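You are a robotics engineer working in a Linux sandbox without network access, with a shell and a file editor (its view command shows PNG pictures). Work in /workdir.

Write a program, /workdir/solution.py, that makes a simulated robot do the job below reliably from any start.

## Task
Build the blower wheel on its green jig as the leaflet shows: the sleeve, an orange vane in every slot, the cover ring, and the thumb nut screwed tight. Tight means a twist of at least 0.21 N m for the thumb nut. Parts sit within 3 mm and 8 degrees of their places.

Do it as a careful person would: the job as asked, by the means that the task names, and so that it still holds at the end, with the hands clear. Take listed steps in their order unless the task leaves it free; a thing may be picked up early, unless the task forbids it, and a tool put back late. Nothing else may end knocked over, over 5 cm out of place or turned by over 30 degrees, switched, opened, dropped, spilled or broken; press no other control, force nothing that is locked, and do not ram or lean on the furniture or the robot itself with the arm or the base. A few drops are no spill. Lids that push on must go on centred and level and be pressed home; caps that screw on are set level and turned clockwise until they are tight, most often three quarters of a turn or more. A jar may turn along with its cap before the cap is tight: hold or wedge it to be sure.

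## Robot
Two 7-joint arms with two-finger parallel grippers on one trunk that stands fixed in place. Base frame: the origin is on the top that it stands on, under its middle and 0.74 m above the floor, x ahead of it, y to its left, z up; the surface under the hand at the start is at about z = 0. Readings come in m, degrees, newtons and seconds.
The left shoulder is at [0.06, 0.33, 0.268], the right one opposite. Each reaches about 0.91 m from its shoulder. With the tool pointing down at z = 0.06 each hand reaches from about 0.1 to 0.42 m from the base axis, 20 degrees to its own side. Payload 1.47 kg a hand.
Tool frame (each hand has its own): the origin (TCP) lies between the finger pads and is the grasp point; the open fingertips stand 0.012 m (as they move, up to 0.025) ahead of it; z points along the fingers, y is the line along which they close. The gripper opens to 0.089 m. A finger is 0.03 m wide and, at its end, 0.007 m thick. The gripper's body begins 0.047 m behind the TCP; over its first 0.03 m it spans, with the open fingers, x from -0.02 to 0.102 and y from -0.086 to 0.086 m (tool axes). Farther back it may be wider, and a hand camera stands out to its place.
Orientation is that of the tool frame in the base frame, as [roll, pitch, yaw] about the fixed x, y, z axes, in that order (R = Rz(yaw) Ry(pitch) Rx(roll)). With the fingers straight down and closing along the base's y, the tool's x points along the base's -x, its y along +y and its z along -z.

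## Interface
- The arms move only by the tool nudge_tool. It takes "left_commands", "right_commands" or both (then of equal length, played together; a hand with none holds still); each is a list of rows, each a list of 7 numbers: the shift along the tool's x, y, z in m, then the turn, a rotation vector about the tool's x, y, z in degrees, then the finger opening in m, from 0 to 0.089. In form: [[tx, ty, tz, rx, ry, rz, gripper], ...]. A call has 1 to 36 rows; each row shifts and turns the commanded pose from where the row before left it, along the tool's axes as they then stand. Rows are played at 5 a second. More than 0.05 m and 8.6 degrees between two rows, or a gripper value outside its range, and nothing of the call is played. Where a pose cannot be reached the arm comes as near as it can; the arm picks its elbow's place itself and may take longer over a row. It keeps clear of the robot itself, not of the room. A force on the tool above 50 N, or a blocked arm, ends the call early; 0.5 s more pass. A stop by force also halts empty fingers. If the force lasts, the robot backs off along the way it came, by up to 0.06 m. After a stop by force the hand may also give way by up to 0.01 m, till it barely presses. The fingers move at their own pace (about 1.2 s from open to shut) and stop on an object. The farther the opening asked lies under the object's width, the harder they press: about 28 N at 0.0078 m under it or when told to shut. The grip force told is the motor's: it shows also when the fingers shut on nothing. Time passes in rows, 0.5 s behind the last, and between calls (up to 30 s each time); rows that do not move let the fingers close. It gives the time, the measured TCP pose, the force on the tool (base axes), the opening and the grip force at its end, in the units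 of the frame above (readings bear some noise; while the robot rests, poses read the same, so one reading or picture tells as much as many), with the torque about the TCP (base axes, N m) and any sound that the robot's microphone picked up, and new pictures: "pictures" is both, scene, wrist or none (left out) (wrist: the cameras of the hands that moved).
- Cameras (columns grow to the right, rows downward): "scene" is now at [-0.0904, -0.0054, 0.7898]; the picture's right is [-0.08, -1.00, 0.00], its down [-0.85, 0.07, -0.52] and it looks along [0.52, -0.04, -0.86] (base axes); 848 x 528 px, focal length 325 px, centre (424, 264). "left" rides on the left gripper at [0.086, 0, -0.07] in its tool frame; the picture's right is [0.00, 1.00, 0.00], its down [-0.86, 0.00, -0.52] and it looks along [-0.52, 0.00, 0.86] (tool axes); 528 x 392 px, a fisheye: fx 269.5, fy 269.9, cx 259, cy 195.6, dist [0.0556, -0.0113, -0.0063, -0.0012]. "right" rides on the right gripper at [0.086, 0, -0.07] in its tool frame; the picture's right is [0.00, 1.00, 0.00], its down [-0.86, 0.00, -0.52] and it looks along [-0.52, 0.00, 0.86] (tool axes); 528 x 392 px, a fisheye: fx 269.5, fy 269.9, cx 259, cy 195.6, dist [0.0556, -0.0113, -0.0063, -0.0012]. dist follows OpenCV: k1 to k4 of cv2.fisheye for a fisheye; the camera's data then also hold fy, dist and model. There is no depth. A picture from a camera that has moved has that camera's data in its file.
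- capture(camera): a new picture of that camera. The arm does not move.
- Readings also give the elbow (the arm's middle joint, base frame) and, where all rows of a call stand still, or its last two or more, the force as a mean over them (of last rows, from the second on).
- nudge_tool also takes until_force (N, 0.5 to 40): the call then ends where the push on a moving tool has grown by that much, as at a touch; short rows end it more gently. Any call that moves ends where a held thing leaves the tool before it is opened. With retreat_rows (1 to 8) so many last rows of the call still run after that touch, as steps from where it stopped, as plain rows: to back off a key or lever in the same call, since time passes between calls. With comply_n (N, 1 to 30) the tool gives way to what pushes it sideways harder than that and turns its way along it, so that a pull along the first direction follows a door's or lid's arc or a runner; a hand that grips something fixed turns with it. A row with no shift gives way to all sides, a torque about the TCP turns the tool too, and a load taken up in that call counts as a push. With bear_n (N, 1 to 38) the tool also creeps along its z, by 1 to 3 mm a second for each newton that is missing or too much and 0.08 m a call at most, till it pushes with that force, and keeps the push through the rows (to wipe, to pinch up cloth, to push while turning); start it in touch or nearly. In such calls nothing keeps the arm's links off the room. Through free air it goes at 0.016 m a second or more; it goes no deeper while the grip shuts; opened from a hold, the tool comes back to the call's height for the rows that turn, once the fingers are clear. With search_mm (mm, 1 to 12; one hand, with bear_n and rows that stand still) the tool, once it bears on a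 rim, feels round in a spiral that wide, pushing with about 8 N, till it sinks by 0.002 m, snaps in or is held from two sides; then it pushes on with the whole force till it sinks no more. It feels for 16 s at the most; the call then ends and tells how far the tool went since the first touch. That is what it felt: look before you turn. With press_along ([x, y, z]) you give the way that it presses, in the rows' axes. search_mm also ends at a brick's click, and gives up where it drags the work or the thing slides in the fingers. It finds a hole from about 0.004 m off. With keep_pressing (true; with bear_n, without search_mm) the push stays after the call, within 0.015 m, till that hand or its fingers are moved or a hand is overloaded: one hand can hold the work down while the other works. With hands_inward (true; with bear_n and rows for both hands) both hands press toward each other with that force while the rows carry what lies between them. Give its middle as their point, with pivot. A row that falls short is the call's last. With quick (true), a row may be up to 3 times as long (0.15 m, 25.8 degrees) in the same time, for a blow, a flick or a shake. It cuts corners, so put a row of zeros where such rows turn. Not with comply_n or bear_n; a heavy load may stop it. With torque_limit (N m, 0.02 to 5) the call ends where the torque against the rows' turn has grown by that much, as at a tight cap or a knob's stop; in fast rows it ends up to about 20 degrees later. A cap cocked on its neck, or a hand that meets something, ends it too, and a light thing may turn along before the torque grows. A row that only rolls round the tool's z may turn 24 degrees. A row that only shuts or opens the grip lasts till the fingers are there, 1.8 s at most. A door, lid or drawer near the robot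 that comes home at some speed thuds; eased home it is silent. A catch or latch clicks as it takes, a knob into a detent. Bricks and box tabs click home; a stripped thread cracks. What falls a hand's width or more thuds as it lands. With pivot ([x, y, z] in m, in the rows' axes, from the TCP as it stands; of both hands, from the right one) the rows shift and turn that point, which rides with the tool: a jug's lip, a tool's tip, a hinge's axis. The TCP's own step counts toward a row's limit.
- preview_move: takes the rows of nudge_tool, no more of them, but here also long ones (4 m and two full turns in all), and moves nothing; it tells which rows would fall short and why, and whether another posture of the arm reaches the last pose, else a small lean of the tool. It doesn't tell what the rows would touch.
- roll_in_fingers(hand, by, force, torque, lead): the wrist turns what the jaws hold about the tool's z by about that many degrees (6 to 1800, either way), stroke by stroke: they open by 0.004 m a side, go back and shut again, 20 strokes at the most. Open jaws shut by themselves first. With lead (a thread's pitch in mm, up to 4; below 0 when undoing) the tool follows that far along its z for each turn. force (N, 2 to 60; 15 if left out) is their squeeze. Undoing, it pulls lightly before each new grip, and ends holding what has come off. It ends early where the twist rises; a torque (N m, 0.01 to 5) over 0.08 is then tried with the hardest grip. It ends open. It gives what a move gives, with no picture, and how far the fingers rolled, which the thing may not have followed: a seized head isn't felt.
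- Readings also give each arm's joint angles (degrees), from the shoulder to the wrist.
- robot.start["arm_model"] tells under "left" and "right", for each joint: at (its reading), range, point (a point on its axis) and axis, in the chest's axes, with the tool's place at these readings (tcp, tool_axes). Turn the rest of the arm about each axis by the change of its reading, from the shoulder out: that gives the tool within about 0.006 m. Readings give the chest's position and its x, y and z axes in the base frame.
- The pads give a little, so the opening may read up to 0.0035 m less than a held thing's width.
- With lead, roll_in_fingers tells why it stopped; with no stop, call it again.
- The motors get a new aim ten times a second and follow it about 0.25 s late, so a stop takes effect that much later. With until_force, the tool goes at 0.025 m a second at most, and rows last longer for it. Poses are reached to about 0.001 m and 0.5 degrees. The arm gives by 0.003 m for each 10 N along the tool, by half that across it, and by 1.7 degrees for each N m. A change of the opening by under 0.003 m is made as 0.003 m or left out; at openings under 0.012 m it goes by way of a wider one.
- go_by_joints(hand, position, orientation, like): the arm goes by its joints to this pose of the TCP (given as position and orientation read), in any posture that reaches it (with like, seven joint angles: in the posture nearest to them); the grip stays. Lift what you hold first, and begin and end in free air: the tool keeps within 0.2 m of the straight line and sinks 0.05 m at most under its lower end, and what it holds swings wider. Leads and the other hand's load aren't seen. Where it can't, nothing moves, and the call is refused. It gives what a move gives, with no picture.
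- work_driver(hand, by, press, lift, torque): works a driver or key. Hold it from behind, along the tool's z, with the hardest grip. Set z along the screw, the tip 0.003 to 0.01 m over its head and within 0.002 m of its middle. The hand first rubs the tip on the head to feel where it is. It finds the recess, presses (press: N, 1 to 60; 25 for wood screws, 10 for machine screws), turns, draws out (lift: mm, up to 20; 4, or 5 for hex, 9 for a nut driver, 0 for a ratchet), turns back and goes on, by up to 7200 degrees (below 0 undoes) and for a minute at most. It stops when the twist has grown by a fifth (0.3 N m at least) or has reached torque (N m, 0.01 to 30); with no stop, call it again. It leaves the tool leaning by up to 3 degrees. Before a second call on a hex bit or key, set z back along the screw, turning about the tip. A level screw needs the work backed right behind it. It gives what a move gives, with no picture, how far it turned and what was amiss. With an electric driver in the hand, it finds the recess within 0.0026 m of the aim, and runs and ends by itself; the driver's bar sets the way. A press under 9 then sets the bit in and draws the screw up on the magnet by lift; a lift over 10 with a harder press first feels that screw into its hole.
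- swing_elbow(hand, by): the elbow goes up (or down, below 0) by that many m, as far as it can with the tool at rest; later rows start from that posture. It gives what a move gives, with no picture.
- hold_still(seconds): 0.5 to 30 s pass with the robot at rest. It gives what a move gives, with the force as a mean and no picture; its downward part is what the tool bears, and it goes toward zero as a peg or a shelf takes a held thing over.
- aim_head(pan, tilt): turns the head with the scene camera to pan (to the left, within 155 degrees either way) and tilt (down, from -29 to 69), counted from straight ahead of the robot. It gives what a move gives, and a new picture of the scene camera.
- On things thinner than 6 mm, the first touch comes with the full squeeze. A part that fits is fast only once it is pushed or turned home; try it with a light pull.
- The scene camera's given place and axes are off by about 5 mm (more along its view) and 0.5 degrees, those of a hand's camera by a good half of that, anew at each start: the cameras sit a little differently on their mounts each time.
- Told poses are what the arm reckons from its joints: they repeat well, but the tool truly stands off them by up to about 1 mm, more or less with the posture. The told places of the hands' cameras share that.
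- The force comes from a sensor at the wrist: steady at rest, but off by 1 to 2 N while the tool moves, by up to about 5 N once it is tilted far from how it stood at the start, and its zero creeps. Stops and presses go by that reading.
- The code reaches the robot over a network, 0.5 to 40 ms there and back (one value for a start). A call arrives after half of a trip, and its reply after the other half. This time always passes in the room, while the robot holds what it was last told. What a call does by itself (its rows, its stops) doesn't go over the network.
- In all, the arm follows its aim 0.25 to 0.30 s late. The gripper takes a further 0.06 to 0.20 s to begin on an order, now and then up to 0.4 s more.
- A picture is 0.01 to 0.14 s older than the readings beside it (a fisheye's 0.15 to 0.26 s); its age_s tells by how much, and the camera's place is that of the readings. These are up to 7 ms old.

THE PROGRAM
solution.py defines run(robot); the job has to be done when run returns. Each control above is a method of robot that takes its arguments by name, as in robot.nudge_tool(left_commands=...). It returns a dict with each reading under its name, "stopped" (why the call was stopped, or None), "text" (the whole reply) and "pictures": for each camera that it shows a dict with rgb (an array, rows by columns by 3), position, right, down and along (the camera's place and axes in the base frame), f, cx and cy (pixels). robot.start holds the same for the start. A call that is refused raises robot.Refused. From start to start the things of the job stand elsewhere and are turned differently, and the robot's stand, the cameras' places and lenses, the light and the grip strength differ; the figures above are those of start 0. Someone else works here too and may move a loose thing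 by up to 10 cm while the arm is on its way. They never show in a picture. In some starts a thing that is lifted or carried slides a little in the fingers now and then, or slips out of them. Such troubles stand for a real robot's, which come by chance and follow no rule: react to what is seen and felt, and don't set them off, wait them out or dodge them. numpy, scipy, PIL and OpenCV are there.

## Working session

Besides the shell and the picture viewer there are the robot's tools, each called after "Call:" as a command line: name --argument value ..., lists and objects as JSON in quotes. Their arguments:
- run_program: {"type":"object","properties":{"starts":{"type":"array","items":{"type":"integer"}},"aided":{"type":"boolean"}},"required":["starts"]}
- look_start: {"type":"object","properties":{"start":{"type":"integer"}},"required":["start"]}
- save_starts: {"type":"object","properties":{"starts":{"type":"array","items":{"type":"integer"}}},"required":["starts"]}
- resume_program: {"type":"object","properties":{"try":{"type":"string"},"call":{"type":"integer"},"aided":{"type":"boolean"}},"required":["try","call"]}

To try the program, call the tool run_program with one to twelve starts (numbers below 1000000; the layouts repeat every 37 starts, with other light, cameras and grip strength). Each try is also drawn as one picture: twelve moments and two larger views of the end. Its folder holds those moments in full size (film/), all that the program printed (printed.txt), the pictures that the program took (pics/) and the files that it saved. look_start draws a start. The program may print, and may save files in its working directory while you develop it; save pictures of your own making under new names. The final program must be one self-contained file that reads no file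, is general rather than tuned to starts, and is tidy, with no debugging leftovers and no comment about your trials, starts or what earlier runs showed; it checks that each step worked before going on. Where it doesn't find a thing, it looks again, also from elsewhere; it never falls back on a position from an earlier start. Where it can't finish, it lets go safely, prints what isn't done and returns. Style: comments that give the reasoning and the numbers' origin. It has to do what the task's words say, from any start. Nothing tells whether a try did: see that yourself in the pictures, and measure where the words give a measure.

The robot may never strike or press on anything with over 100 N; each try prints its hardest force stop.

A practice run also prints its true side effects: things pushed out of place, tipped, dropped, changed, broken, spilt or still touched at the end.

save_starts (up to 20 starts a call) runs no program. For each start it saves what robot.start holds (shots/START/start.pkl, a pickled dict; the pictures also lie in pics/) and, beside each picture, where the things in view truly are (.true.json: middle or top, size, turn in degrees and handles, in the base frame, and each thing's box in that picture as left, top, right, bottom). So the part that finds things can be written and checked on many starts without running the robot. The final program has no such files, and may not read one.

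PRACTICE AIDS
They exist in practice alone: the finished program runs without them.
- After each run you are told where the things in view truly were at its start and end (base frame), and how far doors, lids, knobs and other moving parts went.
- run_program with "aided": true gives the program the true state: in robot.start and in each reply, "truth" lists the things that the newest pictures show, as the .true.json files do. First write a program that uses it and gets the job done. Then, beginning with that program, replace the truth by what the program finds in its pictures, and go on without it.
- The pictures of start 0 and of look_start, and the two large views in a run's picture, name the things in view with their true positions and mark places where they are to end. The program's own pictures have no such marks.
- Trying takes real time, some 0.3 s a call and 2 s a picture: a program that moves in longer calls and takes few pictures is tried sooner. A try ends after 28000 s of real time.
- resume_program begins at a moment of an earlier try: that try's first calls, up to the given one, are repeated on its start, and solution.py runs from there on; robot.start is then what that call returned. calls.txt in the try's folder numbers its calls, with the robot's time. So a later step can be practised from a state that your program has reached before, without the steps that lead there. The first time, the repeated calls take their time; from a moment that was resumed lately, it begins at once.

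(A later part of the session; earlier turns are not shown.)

```bash
cd /workdir && sed -n 420,805p dev/p3_job.py
```

```text
        """A pose from which anything held can be lowered to the table by feel."""
        spot = self.bare_spot()
        return Pose(at_height(spot, TIP + 0.015), bearing(spot - SHOULDER))

    def stand_aside(self, part, held):
        """Stand the held part on the bare table; held is the middle of its top in the tool frame."""
        top = at_height(self.bare_spot(), part.height)
        poses = [Pose(top, unwound(top, yaw), self.hand.pose.lean) for yaw in range(0, 360, 15)]
        poses = [pose.moved(-pose.axes @ held) for pose in poses if abs(pose.winding) < 140]
        self.put_down(max(poses, key=lambda pose: min(self.clearance(pose, 0.045), 0.03) - 1e-5 * abs(pose.winding)))
        self.loose[part] = top

    def free_nut(self):
        """A nut between the shoulder and the jig can be hemmed in once the vanes stand: move it first."""
        self.wheel_top = RING.seat + RING_PLATE
        hemmed_in = self.plan_pick(NUT, least=0.006) is None
        self.wheel_top = POCKET_TOP
        if hemmed_in:
            log('NOTE nut hemmed in')  # dev
            self.stand_aside(NUT, self.pick(NUT)[0])

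    def mount_part(self, part):
        """Put the part on the spindle."""
        hand = self.hand
        held, spoke = self.pick(part)
        outward = bearing(self.disc - SHOULDER)
        # The leaflet shows one of the ring's spokes pointing ahead.
        yaw = outward + (wrap(-spoke - outward, 120) if part is RING else 0)
        seat = Pose(at_height(self.disc, part.seat + part.height), yaw, hand.pose.lean)
        seat = seat.moved(-seat.axes @ (held * [1, 0, 1]))
        # The nut stops on its thread, some 7.5 mm short of its seat.
        slack = 0.010 if part is NUT else 0.003
        for search in (3, 5):
            self.travel(seat.moved((SPINDLE_TOP + 0.018 - part.seat) * UP), rest=3)
            view = self.look('over')
            expected = hand.felt_place + hand.felt_axes @ held
            top, *fit = measure_top(view, part, expected, 0.016)
            # A part slides straight down, so it is where the line of sight meets that line.
            slid = expected[2] - meeting([(view.origin, top - view.origin), (expected, UP)], expected)[2]
            log('   shift', part.name, mm((top - expected) @ hand.felt_axes), fit, hand.opening, 'slid', mm(slid))  # dev
            slid = slid if slid > 0.0025 and max(fit) > 0.4 else 0.0
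            if self.sink(seat.moved(slid * UP), 4, slack, search) < slack + 0.002:
                self.release(0.012)
                self.mounted.append(part)
                return
        raise Trouble(f"the {part.name} does not go down the spindle")

    def feel_top(self):
        """Height of what is topmost on the spindle, felt with the shut fingertips."""
        pose = Pose(at_height(self.disc, SPINDLE_TOP + TIP), bearing(self.disc - SHOULDER))
        self.hand.go(self.hand.pose.at(0.145))
        self.hand.go(*arc(self.hand.pose, pose.at(0.145)), opening=0.0, rest=4)
        top = SPINDLE_TOP - 0.004 + self.hand.lower(pose.moved(-0.004 * UP), 3, step=0.001)
        self.hand.go(pose.at(0.145))
        log('NOTE top', mm(top))  # dev
        return top

    def screw_on_nut(self):
        """The nut's height tells where to grip it, and in the end that the whole stack is seated."""
        hand = self.hand
        if NUT not in self.mounted:
            self.mount_part(NUT)
        tight = False
        for _ in range(8):
            top = self.feel_top()
            if tight and top < NUT.seat + NUT.height + 0.001:
                return
            hand.grip(2 * NUT.radius + 0.016)
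            hand.lower(hand.pose.at(top - 0.009 + TIP))
            hand.grip(0.0)
            if hand.opening < NUT.radius:
                self.mounted.remove(NUT)
                raise Dropped("the thumb nut is not on the spindle")
            # A nut that is tight while it stands high has jammed on its way, and is backed off first.
            # The twist asked is half as much again as the job's 0.21 N m; the thread is M8 x 1.25.
            way = {"by": -360, "lead": -1.25} if tight else {"by": 1800, "lead": 1.25}
            reply = self.robot.roll_in_fingers(hand="right", force=25, torque=0.32, **way)
            hand.settle(reply)
            hand.asked = hand.opening
            log('NOTE rolled', reply['stopped'], reply.get('fingers rolled'), hand.opening)  # dev
            tight = not tight and "torque asked for" in (reply["stopped"] or "")
        raise Trouble("the thumb nut does not come tight")

    # ---- things that have fallen

    def reach_round(self, boxes, views, turnover):
        """Lower the open fingers round a fallen thing; returns the pinch that fitted in, or None."""
        hand = self.hand
        relief = self.relief(boxes[0].middle, views)
        # Its shaded lower edge hardly shows, so it tends to be seen above what it rests on.
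        rise = np.clip(relief.sunk(np.r_[boxes[0].face(1, 1), boxes[0].face(1, -1)]), -0.002, 0.0)
        boxes = [replace(box, middle=box.middle + rise * UP) for box in boxes]
        barred = []
        for pinch in plan_pinches(boxes, turnover, relief, self.failed_pinches)[:200]:
            pose, inward = pinch.pose, pinch.inward
            hover = pose.moved(-0.02 * inward)
            if (any(np.allclose(pose.axes, other.axes, atol=0.1) and apart(pose.place, other.place) < 0.005 for other in barred)
                    or leaflet_gap(pose.place + hand_outline(pinch.opening) @ pose.axes.T, self.leaflet).min() < 0.005
                    or not self.can_visit(hover, pose, self.roomy(hover))):
                continue
            self.travel(hover, pinch.opening, rest=2)
            # Going 1.5 mm too far makes up for the picture's error, where nothing stops the fingers.
            hand.follow([pose.moved((0.0015 + tip_lag(pinch.opening)) * inward)], step=0.001, until_force=3)
            short = (pose.place - hand.felt_place) @ inward + tip_lag(pinch.opening)
            log('NOTE pinch', 'ready' * bool(pinch.ready), 'ax', pinch.axis, 'lean %.0f roll %.0f' % (pose.lean, pose.roll), 'op', mm(pinch.opening), 'short', mm(short), 'rise', mm(rise))  # dev
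            faces = np.array([pinch.box.face(pinch.axis, side) for side in (1, -1)])
            if pad_contact(faces, pose.moved((0.001 - short) * inward)) > 2:
                return pinch
            hand.go(hover)
            barred.append(pose)
            if len(barred) > 4:
                break
        log('NOTE no pinch')  # dev
        return None

    def lift_pinched(self, pinch):
        """Shut the fingers and lift; returns the thing's box in the tool frame."""
        hand, box = self.hand, pinch.box
        hand.grip(0.0)
        if abs(hand.opening - 2 * box.half[pinch.axis]) > 0.003:
            raise Dropped("the fingers did not get hold of it")
        self.refuge = hand.pose
        held = Box((box.middle - hand.felt_place) @ hand.felt_axes * [1, 0, 1], hand.felt_axes.T @ box.axes, box.half)
        hand.go(hand.pose.moved(0.015 * UP), step=0.004)
        return held

    def lay_flat(self, held):
        """Lay what is held on the bare table, crosswise to the arm so that either end can be taken; returns the place."""
        spot, pose = self.bare_spot(), self.hand.pose
        # Its broad side is turned as far down as the wrist allows; from there it topples onto that side.
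        pose = max((Pose(spot, pose.yaw, lean, roll) for lean in range(-24, 25, 6) for roll in range(-24, 25, 6)),
                   key=lambda p: abs(p.axes[2] @ held.axes[:, 1]) - 1e-4 * (abs(p.lean) + abs(p.roll)))
        yaw = pose.yaw + bearing(spot - SHOULDER) + 90 - bearing(pose.axes @ held.axes[:, 2])
        poses = [replace(pose, yaw=unwound(spot, yaw + turn)) for turn in (0, 180, 45, 135, 225, 315)]
        low = abs(pose.axes @ held.axes)[2] @ held.half
        poses = [p.moved(low * UP - p.axes @ held.middle) for p in poses]
        poses = [p.at(max(p.place[2], -(hand_outline(self.hand.opening) @ p.axes[2]).min())) for p in poses]
        self.put_down(max(poses, key=lambda p: min(self.clearance(p, self.hand.opening + 0.012), 0.01) + p.in_reach))
        return spot

    def pass_to_left(self, held, lean, turn):
        """The left hand takes the free end from the side and turns it; returns the thing's middle after that."""
        hand, left = self.hand, self.left
        # Both arms reach this place over the bench, with the free end pointing ahead.
        self.travel(Pose(np.array([min(0.305, self.leaflet[0][0] - 0.1), -0.06, 0.235]), 180.0, lean), rest=2)
        middle = hand.felt_place + hand.felt_axes @ held.middle
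        # The two hands' fingers pass each other at 4 mm, and the left tips go 10 mm past the middle.
        edge = (hand.felt_place + hand.felt_axes @ [-0.015, 0, 0.003])[0]
        vise = Pose(np.array([edge + 0.004 + 0.015, middle[1] + TIP - 0.010, middle[2]]), 0.0, 0.0, -90.0)
        self.move_left(LEFT_ENTRY, vise.moved([0, 0.05, 0]), opening=2 * held.half[1] + 0.014)
        if left.follow([vise], step=0.004, until_force=4):
            raise Trouble("the left hand cannot get round the fallen thing")
        left.grip(0.0)
        log('NOTE vise', left.opening, left.force)  # dev
        if left.opening < held.half[1]:
            raise Dropped("the left fingers shut on nothing")
        carried = (middle - left.felt_place) @ left.felt_axes * [1, 0, 1]
        self.release(0.016)
        hand.go(hand.pose.moved(0.06 * UP))
        self.move_left(replace(vise, lean=turn))
        left.follow([], rest=2)
        return left.felt_place + left.felt_axes @ carried

    def withdraw_left(self):
        """The left hand lets go and goes back to its side."""
        left = self.left
        if apart(left.place, LEFT_REST.place) > 0.02:
            left.grip(min(left.opening + 0.014, WIDE))
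            left.go(left.pose.moved(0.06 * left.axes[:, 2] * -1))
            self.move_left(replace(left.pose, lean=0.0), LEFT_ENTRY, LEFT_REST)

    def turn_up(self, spots, measure, turnover):
        """Find a fallen thing at one of these spots and have the left hand turn it; returns its middle there, or None.

        Where it lies askew or hemmed in, it is first taken anyhow and laid on the bare table.
        """
        for _ in range(12):
            if not spots:
                break
            views = self.look_round(spots[0])
            boxes = measure(views, spots.pop(0))
            if not boxes:
                continue
            pinch = self.reach_round(boxes, views, turnover)
            if pinch is None:
                break
            try:
                held = self.lift_pinched(pinch)
            except Dropped:
                log('NOTE pinch failed', self.hand.opening)  # dev
                self.failed_pinches.append((pinch.axis, pinch.lean))
                self.hand.grip(pinch.opening)
                self.refuge, spots = None, [pinch.box.middle]
                continue
            if pinch.ready:
                return self.pass_to_left(held, pinch.lean, turnover.turn)
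            spots = [self.lay_flat(held)]
        return None

    def take_from_left(self, part, middle):
        """Take the upright part from the left hand; returns the middle of its top in the tool frame."""
        hand = self.hand
        top = middle + part.height / 2 * UP
        # The left hand has the sleeve's lower end, but the nut's near side.
        grasp = Pose(top + [0.011, 0, TIP - 0.009], 0.0) if part is NUT else Pose(top + [0, 0, TIP - 0.013], -90.0)
        self.travel(grasp.moved(0.025 * UP), 2 * part.radius + 0.014)
        hand.lower(grasp, step=0.004)
        hand.grip(0.0)
        log('NOTE regrip', hand.opening, hand.force)  # dev
        if abs(hand.opening - 2 * part.radius) > 0.004:
            raise Dropped(f"the {part.name} is not where the left hand should have it")
        self.refuge = self.over_bare_spot()
        self.withdraw_left()
        return (top - hand.felt_place) @ hand.felt_axes * [1, 0, 1]

    def raise_vane(self):
        """Get a fallen vane upright in the left hand; returns the middle of its foot there, or None."""
        def measure(views, near):
            log('TRUE', TRUE(self, 'vane'))  # dev
            return fit_stray_vane(views, self.vanes(), near)

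        spots = spot_stray_vane(self.survey(), self.vanes(), lambda p: leaflet_gap(p, self.leaflet) > 0.005)
        spots.sort(key=lambda spot: apart(spot, self.rack if self.lost_at is None else self.lost_at))
        log('NOTE spots', [mm(s[:2]).round().tolist() for s in spots])  # dev
        middle = self.turn_up(spots, measure, VANE_TURNOVER)
        return None if middle is None else middle - VANE_HEIGHT / 2 * UP

    # ---- vanes

    def plan_vane(self, k, feet, yaws):
        """Which of the vanes to take for slot k, with the poses for taking it and for setting it."""
        middle, direction = slot_pose(self.disc, self.turn, k)
        options = []
        for (index, foot), lean, a, b in product(enumerate(feet), (0, 8, 14, 20, 26), yaws, (direction, direction + 180)):
            poses = [Pose(p, unwound(p, yaw), lean) for p, yaw in ((foot, a), (middle, b))]
            poses = [p.moved((VANE_HEIGHT - VANE_HOLD) * UP - TIP * p.axes[:, 2]) for p in poses]
            if all(p.in_reach for p in poses):
                cost = lean / 10 + sum(abs(p.winding) for p in poses) / 200 + 8 * apart(foot, SHOULDER)
                options.append((cost, index, *poses))
        for _, index, grasp, seat in sorted(options, key=lambda option: option[0])[:40]:
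            if self.can_visit(grasp, seat):
                return index, grasp, seat
        raise Trouble("no vane can be brought to its slot")

    def take_vane(self, k):
        """Take a vane for slot k; returns the middle of its foot in the tool frame and the pose for setting it."""
        hand = self.hand
        # A fallen vane comes first, as it may be in the way; one that is hemmed in waits till the rack is empty.
        missing = len(self.racked) + len(self.filled) < SLOTS
        foot = self.raise_vane() if missing and (self.lost_at is not None or not self.racked) else None
        if foot is not None:
            _, grasp, seat = self.plan_vane(k, [foot], [-90.0])
        elif self.racked:
            index, grasp, seat = self.plan_vane(k, self.racked, [self.rack[2], self.rack[2] + 180])
            foot = self.racked.pop(index)
        else:
            raise Trouble("a fallen vane cannot be found or reached")
        self.travel(grasp.moved(0.025 * UP), 0.024)
        hand.lower(grasp, step=0.004)
        hand.grip(0.0)
        if hand.opening < VANE_THICK / 2:
            raise Dropped("the fingers shut on nothing")
        self.refuge = grasp if foot[2] < RACK_TOP else self.over_bare_spot()
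        held = (foot - hand.felt_place) @ hand.felt_axes * [1, 0, 1]
        if foot[2] < 0.1: DROP['armed'] = DROP['plan'].get('vane', 0) > 0 and not missing and DROP['rng'].random() < 0.8; DROP['plan']['vane'] = DROP['plan'].get('vane', 0) - DROP['armed']  # dev
        self.withdraw_left()
        hand.go(grasp.moved(0.012 * UP), step=0.004)
        return held, seat

    def set_vane(self, k):
        hand = self.hand
        held, seat = self.take_vane(k)
        corner = held + VANE_WIDTH / 2 * heading(seat.yaw) @ seat.axes
        slid = 0.0
        for search in (1, 2, 3, 3):
            # From this height the slot's near half shows in front of the vane.
            self.travel(seat.moved((0.028 + slid) * UP), rest=3)
            view = self.look('vover')
            shift = vane_corner(view, hand.felt_place + hand.felt_axes @ corner, hand.felt_axes)
            if shift is None:
                raise Dropped("the vane is not in the fingers")
            # The corner's height is seen only to within 2.5 mm, so less than that is not a slide.
            slid = shift[1] if shift[1] > 0.0025 else 0.0
            centre, turn, _, share = fit_disc([view], self.disc, self.turn, self.mount, [k])
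            middle, direction = slot_pose(centre, turn, k)
            aim = Pose(middle, seat.yaw + wrap(direction - seat.yaw, 180), seat.lean)
            aim = aim.moved(slid * UP - aim.axes @ (held + [0, shift[0], 0]))
            log('   corner', shift, mm(held), 'slot', mm((aim.place - seat.place) @ aim.axes), 'turn', round(turn, 2), mm(centre - self.disc), round(share, 2), len(slot_marks(view, centre, turn, [k])))  # dev
            hand.go(aim.moved((0.014 if slid else 0.010) * UP), step=0.005)
            log('   VANE', k, 'lean', seat.lean)  # dev
            left = self.sink(aim, 10, 0.002, search)
            hand.follow([], rest=2)
            sunk = vane_corner(self.look('vseat'), hand.felt_place + hand.felt_axes @ corner, hand.felt_axes)
            log('   sunk', sunk, mm((hand.felt_place - aim.place) @ aim.axes))  # dev
            # In the slot its foot is hidden; beside the pocket it would go just as deep, but show.
            if left < 0.004 and sunk is not None and sunk[1] - shift[1] < -0.003:
                self.release(0.0105)
                self.filled.append(k)
                self.wheel_top = RING.seat + RING_PLATE
                self.lost_at = None
                hand.go(hand.pose.moved(0.03 * UP), step=0.01)
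                return
            hand.go(hand.pose.moved(0.012 * UP), step=0.004)
        raise Trouble("a vane does not go into its slot")

    def count_vanes(self, place, seats, known):
        """Which of these seats (foot, direction) round this place hold a vane; known tells which did before."""
        views = self.look_round(place)
        shares = np.array([[vane_shows(view, *seat) for view in views] for seat in seats])
        log('   count', np.round(shares, 1).tolist())  # dev
        # A vane seen edge on hardly shows, and one that lies across an empty seat looks much like one in it.
        return np.nanmean(shares, axis=1) > np.where(known, 0.34, 0.88)

    def count_wheel(self):
        seats = [slot_pose(self.disc, self.turn, k) for k in range(SLOTS)]
        self.filled = list(np.flatnonzero(self.count_vanes(self.disc, seats, np.isin(range(SLOTS), self.filled))))

    def set_vanes(self):
        if self.lost_at is not None:
            feet = rack_feet(self.rack)
            known = [any(apart(foot, other) < 0.001 for other in self.racked) for foot in feet]
            self.racked = list(feet[self.count_vanes(self.rack, [(foot, self.rack[2]) for foot in feet], known)])
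            self.count_wheel()
            log('NOTE racked', len(self.racked), 'filled', len(self.filled))  # dev
        # Beginning with the slot on the rack's side.
        for k in np.roll(range(SLOTS), 3):
            if k not in self.filled:
                self.set_vane(k)
        self.count_wheel()
        if len(self.filled) < SLOTS:
            raise Trouble("a slot is empty")

    # ---- when something goes wrong

    def let_go(self, trouble):
        """Put down what is still held, and get both hands clear."""
        self.lost_at = self.hand.place
        if self.refuge and not isinstance(trouble, Dropped):
            self.lost_at = self.refuge.place
            self.put_down(self.refuge)
        self.refuge = None
        self.hand.grip(min(self.hand.opening + 0.008, WIDE))
        self.hand.go(lifted(self.hand.pose))
        self.withdraw_left()

    def repeat(self, step, *args):
        """Try a step till it works; returns what went wrong last if it never does."""
        for _ in range(8):
            try:
                return step(*args)
            except (Trouble, self.robot.Refused) as error:
                trouble = error
                print(f"Trouble: {trouble}.")
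                log('TROUBLE', trouble)  # dev
            try:
                self.let_go(trouble)
            except (Trouble, self.robot.Refused) as error:
                print(f"Trouble in letting go: {error}.")
                log('TROUBLE letting go', error)  # dev
        return trouble


def TRUE(b, name):  # dev
    return [(mm(t['centre']).tolist(), t['yaw'], t['tilt']) for t in (LAST[0] or []) if name in t['name'] and (t['tilt'] > 4 or name != 'vane')]  # dev
def run(robot):
    robot = Counted(robot)  # dev
    DROP['rng'] = np.random.default_rng(int(robot.start['pictures']['scene']['rgb'].sum())); DROP['plan'] = dict(PLAN)  # dev
    builder = Builder(robot)
    steps = [("clearing the bench", builder.make_room),
             ("finding the kit", builder.find_kit),
             ("setting the sleeve", builder.mount_part, SLEEVE),
             ("keeping the nut in reach", builder.free_nut),
             ("setting the vanes", builder.set_vanes),
             ("setting the cover ring", builder.mount_part, RING),
             ("screwing the thumb nut tight", builder.screw_on_nut)]
    for index, (_, *step) in enumerate(steps):
        trouble = builder.repeat(*step)
        if trouble:
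            print(f"Given up because {trouble}. Not done: {', '.join(name for name, *_ in steps[index:])}.")
            break
    else:
        print("The wheel is built and the thumb nut is tight.")
        log('NOTE DONE')  # dev
    builder.hand.follow([builder.hand.pose.at(max(builder.hand.place[2], 0.2))])
    builder.look('end')  # dev
PLAN = {}  # dev
```

```bash
cd /workdir && sed -n 1,400p dev/p1_vision.py
```

```text
"""Build the blower wheel on its jig: sleeve, twelve vanes, cover ring, thumb nut.

The right arm does the work and its hand camera does the measuring. The camera's mount is
first calibrated on the wheel's disc. Every part is looked at just before it is gripped,
looked at again in the fingers, and lowered by feel; its seat is checked by depth and by eye.
Lengths are in m, angles in degrees, places in the base frame (the table is z = 0).
"""
from dataclasses import dataclass, replace
from itertools import product

import cv2
import numpy as np
from scipy.optimize import least_squares, minimize
from scipy.spatial.transform import Rotation
import pickle, time  # dev
np.set_printoptions(suppress=True, linewidth=200, precision=4)  # dev
LOG = open('log.txt', 'w', buffering=1)  # dev
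def log(*a): print(*a, file=LOG)  # dev
def mm(v): return np.round(np.asarray(v, float) * 1000, 2)  # dev
CALLS = [0]; LAST = [None]  # dev
class Counted:  # dev
    def __init__(s, r): s._r = r  # dev
    def __getattr__(s, n):  # dev
        a = getattr(s._r, n)  # dev
        if n in ('start', 'Refused'): return a  # dev
        def f(**k): CALLS[0] += 1; return a(**k)  # dev
        return f  # dev
def save(reply, b, tag):  # dev
    log(f'  {CALLS[0]} look', tag); LAST[0] = reply.get('truth')  # dev
    d = dict(tag=tag, place=b.hand.felt_place, axes=b.hand.felt_axes, mount=b.mount, disc=b.disc, turn=b.turn, rack=b.rack, leaflet=b.leaflet, racked=list(b.racked), filled=list(b.filled), loose={k.name: v for k, v in b.loose.items()}, truth=reply.get('truth'))  # dev
    p = dict(reply['pictures']['right']); d['png'] = cv2.imencode('.png', p.pop('rgb'))[1]; d['pic'] = p  # dev
    pickle.dump(d, open(f'm{CALLS[0]:03d}.pkl', 'wb'))  # dev

# The kit's sizes, measured in hand camera pictures and by touch.
DISC_RADIUS, DISC_TOP = 0.075, 0.025
SPINDLE_TOP = 0.097
SLOTS, SLOT_RADIUS, SLOT_SLANT = 12, 0.058, 35.0  # slant: against the disc's radius
POCKET_TOP = 0.032  # each slot is a raised pocket with a 1.2 mm chamfer all round
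VANE_WIDTH, VANE_THICK, VANE_HEIGHT = 0.026, 0.002, 0.042
VANE_HOLD = 0.0145  # how far the fingertips reach down past a vane's top
RACK_FLOOR, RACK_TOP = 0.006, 0.014
RACK_PITCH = 0.056, 0.038  # three pockets along the vanes' width, four across
RACK_PLATE = 0.156, 0.139
POCKET = 0.031, 0.007  # outside length and width, in the rack and on the disc
LEAFLET_WIDTH, LEAFLET_HEIGHT, LEAFLET_RUN, LEAFLET_DEPTH = 0.42, 0.265, 0.134, 0.193


@dataclass(frozen=True)
class Part:
    """A part with a bore that goes onto the spindle."""
    name: str
    radius: float  # of the round top that the fingers take
    height: float
    seat: float  # height of its foot in the finished wheel
    hold: float  # how far the fingertips reach down past its top


SLEEVE = Part("sleeve", 0.009, 0.042, DISC_TOP, 0.020)
RING = Part("cover ring", 0.011, 0.017, DISC_TOP + 0.042, 0.012)
NUT = Part("thumb nut", 0.0145, 0.014, DISC_TOP + 0.042 + 0.017, 0.011)
BORE = 0.0043  # radius; the spindle's is 0.004
RING_INNER, RING_OUTER, RING_PLATE = 0.050, 0.075, 0.003

# The part of the table where the kit can lie: x from, x to, y from, y to.
BENCH = (-0.02, 0.58, -0.62, 0.28)
UP = np.array([0.0, 0.0, 1.0])


def heading(angle):
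    """Level unit vectors at these angles from the base's x."""
    a = np.radians(angle)
    return np.stack([np.cos(a), np.sin(a), np.zeros_like(a)], -1)


def bearing(v):
    return float(np.degrees(np.arctan2(v[1], v[0])))


def wrap(angle, period=360.0):
    return (angle + period / 2) % period - period / 2


def at_height(p, z):
    return np.array([p[0], p[1], z], float)


def apart(a, b):
    return float(np.hypot(a[0] - b[0], a[1] - b[1]))


@dataclass(frozen=True)
class Box:
    """A thing's middle, its axes as columns and its half sizes along them."""
    middle: np.ndarray
    axes: np.ndarray
    half: np.ndarray

    def miss(self, origin, rays):
        """By how much rays of sight pass the box's outline; below 0 they go through it."""
        normals = np.cross(rays[:, None], self.axes.T)
        normals /= np.linalg.norm(normals, axis=-1, keepdims=True) + 1e-9
        return (abs(normals @ (self.middle - origin)) - abs(normals @ self.axes) @ self.half).max(1)

    def face(self, axis, side):
        """Points spread over one face, 0.5 mm apart."""
        steps = [[side * half] if k == axis else np.arange(0.00025 - half, half, 0.0005) for k, half in enumerate(self.half)]
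        return self.middle + np.stack(np.meshgrid(*steps), -1).reshape(-1, 3) @ self.axes.T


def standing(foot, direction, size=(VANE_WIDTH, VANE_THICK, VANE_HEIGHT)):
    axes = np.column_stack([heading(direction), heading(direction + 90), UP])
    return Box(foot + size[2] / 2 * UP, axes, np.array(size) / 2)


def lying(middle, direction, size=(VANE_WIDTH, VANE_THICK, VANE_HEIGHT)):
    """A box whose third axis lies level in this direction."""
    return Box(middle, np.column_stack([heading(direction + 90), UP, heading(direction)]), np.array(size) / 2)


# ------------------------------------------------------------------ seeing

class View:
    """One picture with its camera's geometry and the colour maps made from it."""

    def __init__(self, picture, mount=None):
        self.told_origin = np.array(picture["position"], float)
        axes = np.column_stack([picture["right"], picture["down"], picture["along"]])
        self.told_axes = Rotation.from_matrix(axes).as_matrix()
        self.focal = np.array([picture["f"], picture.get("fy", picture["f"])])
        self.centre = np.array([picture["cx"], picture["cy"]])
        self.dist = picture["dist"] if picture.get("model") == "fisheye" else None
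        self.set_mount(np.zeros(6) if mount is None else mount)

        # Most of any picture is grey (table, walls, robot), which tells the colour cast.
        rgb = np.asarray(picture["rgb"], np.float32)
        flat = rgb[::4, ::4].reshape(-1, 3)
        grey = flat[(np.ptp(flat, axis=1) < 0.25 * flat[:, 1]) & (flat[:, 1] > 50)]
        if len(grey):
            rgb = rgb / np.median(grey / grey[:, 1:2], axis=0)
        r, g, b = np.moveaxis(rgb, -1, 0)
        self.light = (r + g) / 2  # the parts are warm, the table is bluish
        self.warmth, self.redness = r - b, r - g
        self.tint = np.clip((r - g) / (r + 15), 0.05, 0.4)  # as redness, but shadows hardly change it
        # Typical colours: vane (140, 65, 25), nut (160, 120, 30), jig (45, 100, 60).
        self.orange = np.float32((r - g > 0.34 * r) & (r - b > 0.58 * r) & (g - b > 0.1 * r) & (r > 35))
        self.yellow = np.float32((r - g < 0.36 * r) & (g - b > 0.32 * r) & (r > g) & (r > 40))
        self.green = np.float32((g - r > 0.25 * g) & (g - b > 0.2 * g) & (g > 25))

    def set_mount(self, mount):
        """Correct the told pose by a shift and a rotation vector in the camera's own axes."""
        self.origin = self.told_origin + self.told_axes @ mount[:3]
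        self.axes = self.told_axes @ Rotation.from_rotvec(mount[3:]).as_matrix()

    def _stretch(self, angle):
        return np.polyval([*self.dist[::-1], 1.0], angle ** 2)

    def pixels(self, points):
        q = (np.asarray(points, float) - self.origin) @ self.axes
        if self.dist is None:
            return q[..., :2] / np.maximum(q[..., 2:], 1e-6) * self.focal + self.centre
        off = np.hypot(q[..., 0], q[..., 1]) + 1e-12
        angle = np.minimum(np.arctan2(off, q[..., 2]), 1.35)  # the lens model ends there
        return q[..., :2] * (angle * self._stretch(angle) / off)[..., None] * self.focal + self.centre

    def rays(self, pixels):
        m = (np.asarray(pixels, float) - self.centre) / self.focal
        if self.dist is None:
            return np.concatenate([m, np.ones_like(m[..., :1])], -1) @ self.axes.T
        off = np.hypot(m[..., 0], m[..., 1]) + 1e-12
        angle = off
        for _ in range(10):
            angle = off / self._stretch(angle)
        q = np.concatenate([m * (np.sin(angle) / off)[..., None], np.cos(angle)[..., None]], -1)
        return q @ self.axes.T

    def on_plane(self, pixels, point, normal=UP):
        rays = self.rays(pixels)
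        return self.origin + rays * (((point - self.origin) @ normal) / (rays @ normal))[..., None]

    def sample(self, image, points, outside=0.0):
        """Values of one of the colour maps where these points show."""
        uv = self.pixels(points).astype(np.float32)
        grid = uv.reshape(-1, uv.shape[-2], 2)
        values = cv2.remap(image, grid[..., 0], grid[..., 1], cv2.INTER_LINEAR, borderValue=outside)
        return values.reshape(uv.shape[:-1])


def level_grid(area, z, step):
    x, y = np.meshgrid(np.arange(area[0], area[1], step), np.arange(area[2], area[3], step), indexing="ij")
    return np.stack([x, y, np.full_like(x, z)], -1)


def square(p, half):
    return p[0] - half, p[0] + half, p[1] - half, p[1] + half


def shifted(image, step, radius, count=12):
    """Copies of a top view, each read this far off in one of several directions."""
    size = image.shape[::-1]
    return np.array([cv2.warpAffine(image, np.float32([[1, 0, -dy], [0, 1, -dx]]), size)
                     for dx, dy, _ in heading(np.arange(count) * 360 / count) * radius / step])


def peaks(score, grid, least, spacing, most=6):
    score, found = score.copy(), []
    while len(found) < most and score.max() > least:
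        i = np.unravel_index(score.argmax(), score.shape)
        found.append((float(score[i]), grid[i]))
        score[np.linalg.norm(grid - grid[i], axis=-1) < spacing] = -np.inf
    return found


def spot_jig(view):
    """The jig's middle to about a centimetre: a green collar round something that is not."""
    step = 0.003
    grid = level_grid(BENCH, 0.012, step)
    green = view.sample(view.green, grid)
    collar = shifted(cv2.dilate(green, np.ones((3, 3))), step, 0.079, 36).mean(0)
    score = collar - shifted(green, step, 0.05).mean(0)
    found = peaks(cv2.GaussianBlur(score, (0, 0), 1), grid, 0.3, 0.1, 1)
    return found[0][1] if found else None


def spot_part(view, part, area=BENCH):
    """Places where the part may stand, best first: rings brighter than their inside and outside."""
    if part is RING:
        z, step, radii, least = RING_PLATE, 0.003, (0.040, 0.062, 0.084), 0.25
    elif part is NUT:
        z, step, radii, least = part.height, 0.0015, (0.0, 0.0095, 0.024), 0.4
    else:
        z, step, radii, least = part.height, 0.001, (0.001, 0.0066, 0.0125), 0.06
    grid = level_grid(area, z, step)
    light = np.log(view.sample(view.light, grid, 255.0) + 15)
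    image = view.sample(view.yellow, grid) if part is NUT else light
    inner, band, outer = (shifted(image, step, r) for r in radii)
    if part is NUT:
        # A nut printed on the leaflet has paper round it, which is brighter than the nut.
        paper = np.median(shifted(light, step, radii[2]) - shifted(light, step, radii[1]), axis=0) > 0.35
        score = cv2.GaussianBlur(band.mean(0) - outer.mean(0), (0, 0), 1) - paper
    else:
        # Spokes, glints and neighbours may spoil a few directions, the ring's more than the sleeve's.
        score = np.sort(np.minimum(band - inner, band - outer), axis=0)[4 if part is RING else 1]
    return [(s, at_height(p, part.height)) for s, p in peaks(score, grid, least, 2 * radii[1])]


def edge_offsets(profiles, offsets, blur=2.5):
    """Where each row of values falls most steeply, and by how much it falls there."""
    smooth = cv2.GaussianBlur(np.float32(profiles), (0, 1), blur)
    fall = -np.gradient(smooth, axis=1)
    best = np.clip(np.nan_to_num(fall[:, 2:-2]).argmax(1) + 2, 2, len(offsets) - 3)
    rows = np.arange(len(fall))
    a, b, c = (fall[rows, best + k] for k in (-1, 0, 1))
    fine = np.clip(0.5 * (a - c) / np.minimum(a - 2 * b + c, -1e-6), -1, 1)
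    return offsets[best] + fine * (offsets[1] - offsets[0]), b * blur * 2.5


def circle_edge(view, image, centre, radius, reach, sign=1, axes=np.eye(3), count=60):
    """Points on a circle's edge where the image falls (sign 1) or rises (-1) outward."""
    spokes = heading(np.arange(count) * 360 / count) @ axes.T
    offsets = np.linspace(-reach, reach, 41)
    profiles = view.sample(image, centre + spokes[:, None] * (radius + offsets)[:, None], np.nan)
    found, fall = edge_offsets(sign * profiles, offsets)
    good = np.isfinite(profiles).all(1) & (fall > 0.3 * np.percentile(np.nan_to_num(fall), 75)) & (fall > 2)
    return (centre + spokes * (radius + found)[:, None])[good]


def fit_circles(view, centre, circles, axes=np.eye(3)):
    """Fit circles (image, height over centre, radius, sign) that share one axis.

    Returns the middle and, for each circle, the share of it that lies where it should.
    """
    centre, shares = np.array(centre, float), []
    for reach, slack in ((0.0025, 0.0006), (0.002, 0.0003), (0.0015, 0.0002)):
        edges = [(circle_edge(view, image, centre + axes[:, 2] * dz, radius, reach, sign, axes) - centre) @ axes
                 for image, dz, radius, sign in circles]
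        if sum(map(len, edges)) < 20:
            return centre, [0.0] * len(circles)

        def misses(shift):
            return [np.linalg.norm(e[:, :2] - shift, axis=1) - c[2] for e, c in zip(edges, circles)]

        shift = least_squares(lambda s: np.concatenate(misses(s)) / slack, [0.0, 0.0],
                              loss="cauchy", x_scale=0.001).x
        shares = [float((abs(m) < 0.0006).sum() / 60) for m in misses(shift)]
        centre = centre + axes[:, :2] @ shift
    return centre, shares


def measure_top(view, part, guess, within=0.010, axes=np.eye(3)):
    """The middle of the part's top face near the guess, and how well its bore and its outline fit.

    The dark bore shows against any background; the outline does not.
    """
    step = 0.0005
    grid = guess + level_grid(square((0, 0), within + 0.008), 0.0, step) @ axes.T
    light = np.log(view.sample(view.light, grid, 255.0) + 15)
    score = np.sort(shifted(light, step, 0.0064), axis=0)[1] - shifted(light, step, 0.0022).mean(0)
    score[np.linalg.norm(grid - guess, axis=-1) > within] = 0
    if score.max() < 0.15:
        return guess, 0.0, 0.0
    outline = view.warmth if part is NUT else view.light
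    centre, shares = fit_circles(view, grid.reshape(-1, 3)[score.argmax()],
                                 [(view.light, 0, BORE, -1), (outline, 0, part.radius, 1)], axes)
    return centre, *shares


def spoke_angle(view, centre):
    """Direction of one of the ring's three spokes; centre is the middle of its plate."""
    angles = np.arange(0.0, 360.0)
    points = centre + heading(angles)[:, None] * np.linspace(0.028, 0.045, 8)[:, None]
    light = view.sample(view.light, points).mean(1)
    folded = np.median(light.reshape(3, 120), axis=0)
    return bearing((np.maximum(folded - np.percentile(folded, 80), 0) @ heading(3 * angles[:120]))) / 3


def slot_pose(centre, turn, k):
    """Middle of slot k's floor and the direction of its length."""
    angle = turn + 360 / SLOTS * k
    return at_height(centre, DISC_TOP) + SLOT_RADIUS * heading(angle), angle + SLOT_SLANT


def slot_profiles(view, centre, turn, k, along, across):
    middle, direction = slot_pose(centre, turn, k)
    # The dark mouth of a slot lies under its chamfer.
    points = (at_height(middle, POCKET_TOP - 0.001) + heading(direction) * along[:, None, None]
              + heading(direction + 90) * across[:, None])
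    return points, view.sample(view.light, points, np.nan)


def disc_turn(view, centre):
    """How the ring of slots is turned, to about half a degree: where it lies darkest."""
    turns = np.arange(-15, 15, 0.5)
    along, across = np.linspace(-0.011, 0.011, 8), np.array([-0.0023, 0.0, 0.0023])
    darkness = [np.nanmean([slot_profiles(view, centre, t, k, along, across)[1] @ [1, -2, 1] for k in range(SLOTS)])
                for t in turns]
    return float(turns[np.argmax(darkness)])


def slot_marks(view, centre, turn, slots):
    """(slot, pixel) pairs on the dark middle lines of those slots that show well."""
    marks = []
    across = np.linspace(-0.005, 0.005, 101)
    offsets = across[25:-25]
    kernel = np.where(abs(offsets) < 0.0012, -1.0, 0.0) + np.where(abs(abs(offsets) - 0.0018) < 0.0006, 1.0, 0.0)
    for k in slots:
        middle, direction = slot_pose(centre, turn, k)
        sight = view.origin - middle
        if abs(sight @ heading(direction + 90)) > 0.5 * sight[2]:
            continue  # seen too much from the side, where a lit wall shifts the dark line
        for half in (-0.007, 0.007):
            points, light = slot_profiles(view, centre, turn, k, half + np.linspace(-0.004, 0.004, 9), across)
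            profile = light.mean(0)
            if not np.isfinite(profile).all() or view.sample(view.tint, points).mean(0).max() > 0.22:
                continue  # outside the picture, or behind a vane
            i = int(np.convolve(profile, kernel - kernel.mean(), "valid").argmax())
            if 0 < i < len(offsets) - 1 and profile[25 + i] < 0.8 * np.percentile(profile, 80):
                marks.append((k, view.pixels(points[4, 25 + i])))
    return marks


def fit_disc(views, centre, turn, mount, slots=range(SLOTS), calibrate=False):
    """Fit the disc's rim and slots in these views; with calibrate, the camera's mount too.

    Returns the middle, the turn, the mount and the share of rim points that fit.
    """
    x = np.r_[centre[:2], np.radians(turn), mount]
    free = np.arange(9 if calibrate else 3)
    prior = np.r_[x[:3], np.zeros(6)]
    # The mount is said to be off by some 3 mm and 0.3 degrees; a known disc stays
    # within 1 mm, but has 2 degrees of play on its jig.
    spread = np.r_[(0.02, 0.02, 0.1) if calibrate else (0.001, 0.001, 0.04), [0.004] * 3, [0.006] * 3]
    share = 0.0
    for reach in (0.012, 0.005, 0.002, 0.002) if calibrate else (0.003, 0.002):
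        seen = []
        for view in views:
            view.set_mount(x[3:])
            rim = circle_edge(view, view.light, at_height(x, DISC_TOP), DISC_RADIUS, reach, count=120)
            marks = slot_marks(view, x[:2], np.degrees(x[2]), slots) if reach < 0.003 else []
            seen.append((view, view.pixels(rim), marks))

        def misses(values):
            x[free] = values
            rims, lines = [], [np.zeros(0)]
            for view, rim, marks in seen:
                view.set_mount(x[3:])
                rims.append(np.linalg.norm(view.on_plane(rim, DISC_TOP * UP)[:, :2] - x[:2], axis=1) - DISC_RADIUS)
                if marks:
                    angles = np.degrees(x[2]) + 360 / SLOTS * np.array([k for k, _ in marks])
                    points = view.on_plane(np.array([uv for _, uv in marks]), (POCKET_TOP - 0.001) * UP)
                    off = points - at_height(x, 0) - SLOT_RADIUS * heading(angles)
                    lines.append((off * heading(angles + SLOT_SLANT + 90)).sum(1))
            return np.concatenate(rims), np.concatenate(lines)

        def costs(values):
            # Stray points count ever less; neighbouring points err together, hence the 0.3.
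            off = np.concatenate(misses(values)) / (reach / 10)
            return np.r_[0.3 * np.sign(off) * np.sqrt(np.log1p(off ** 2)), ((x - prior) / spread)[free]]

        fit = least_squares(costs, x[free].copy(), x_scale=0.001)
        share = float((abs(misses(fit.x)[0]) < 0.0005).sum() / (120 * len(views)))
```

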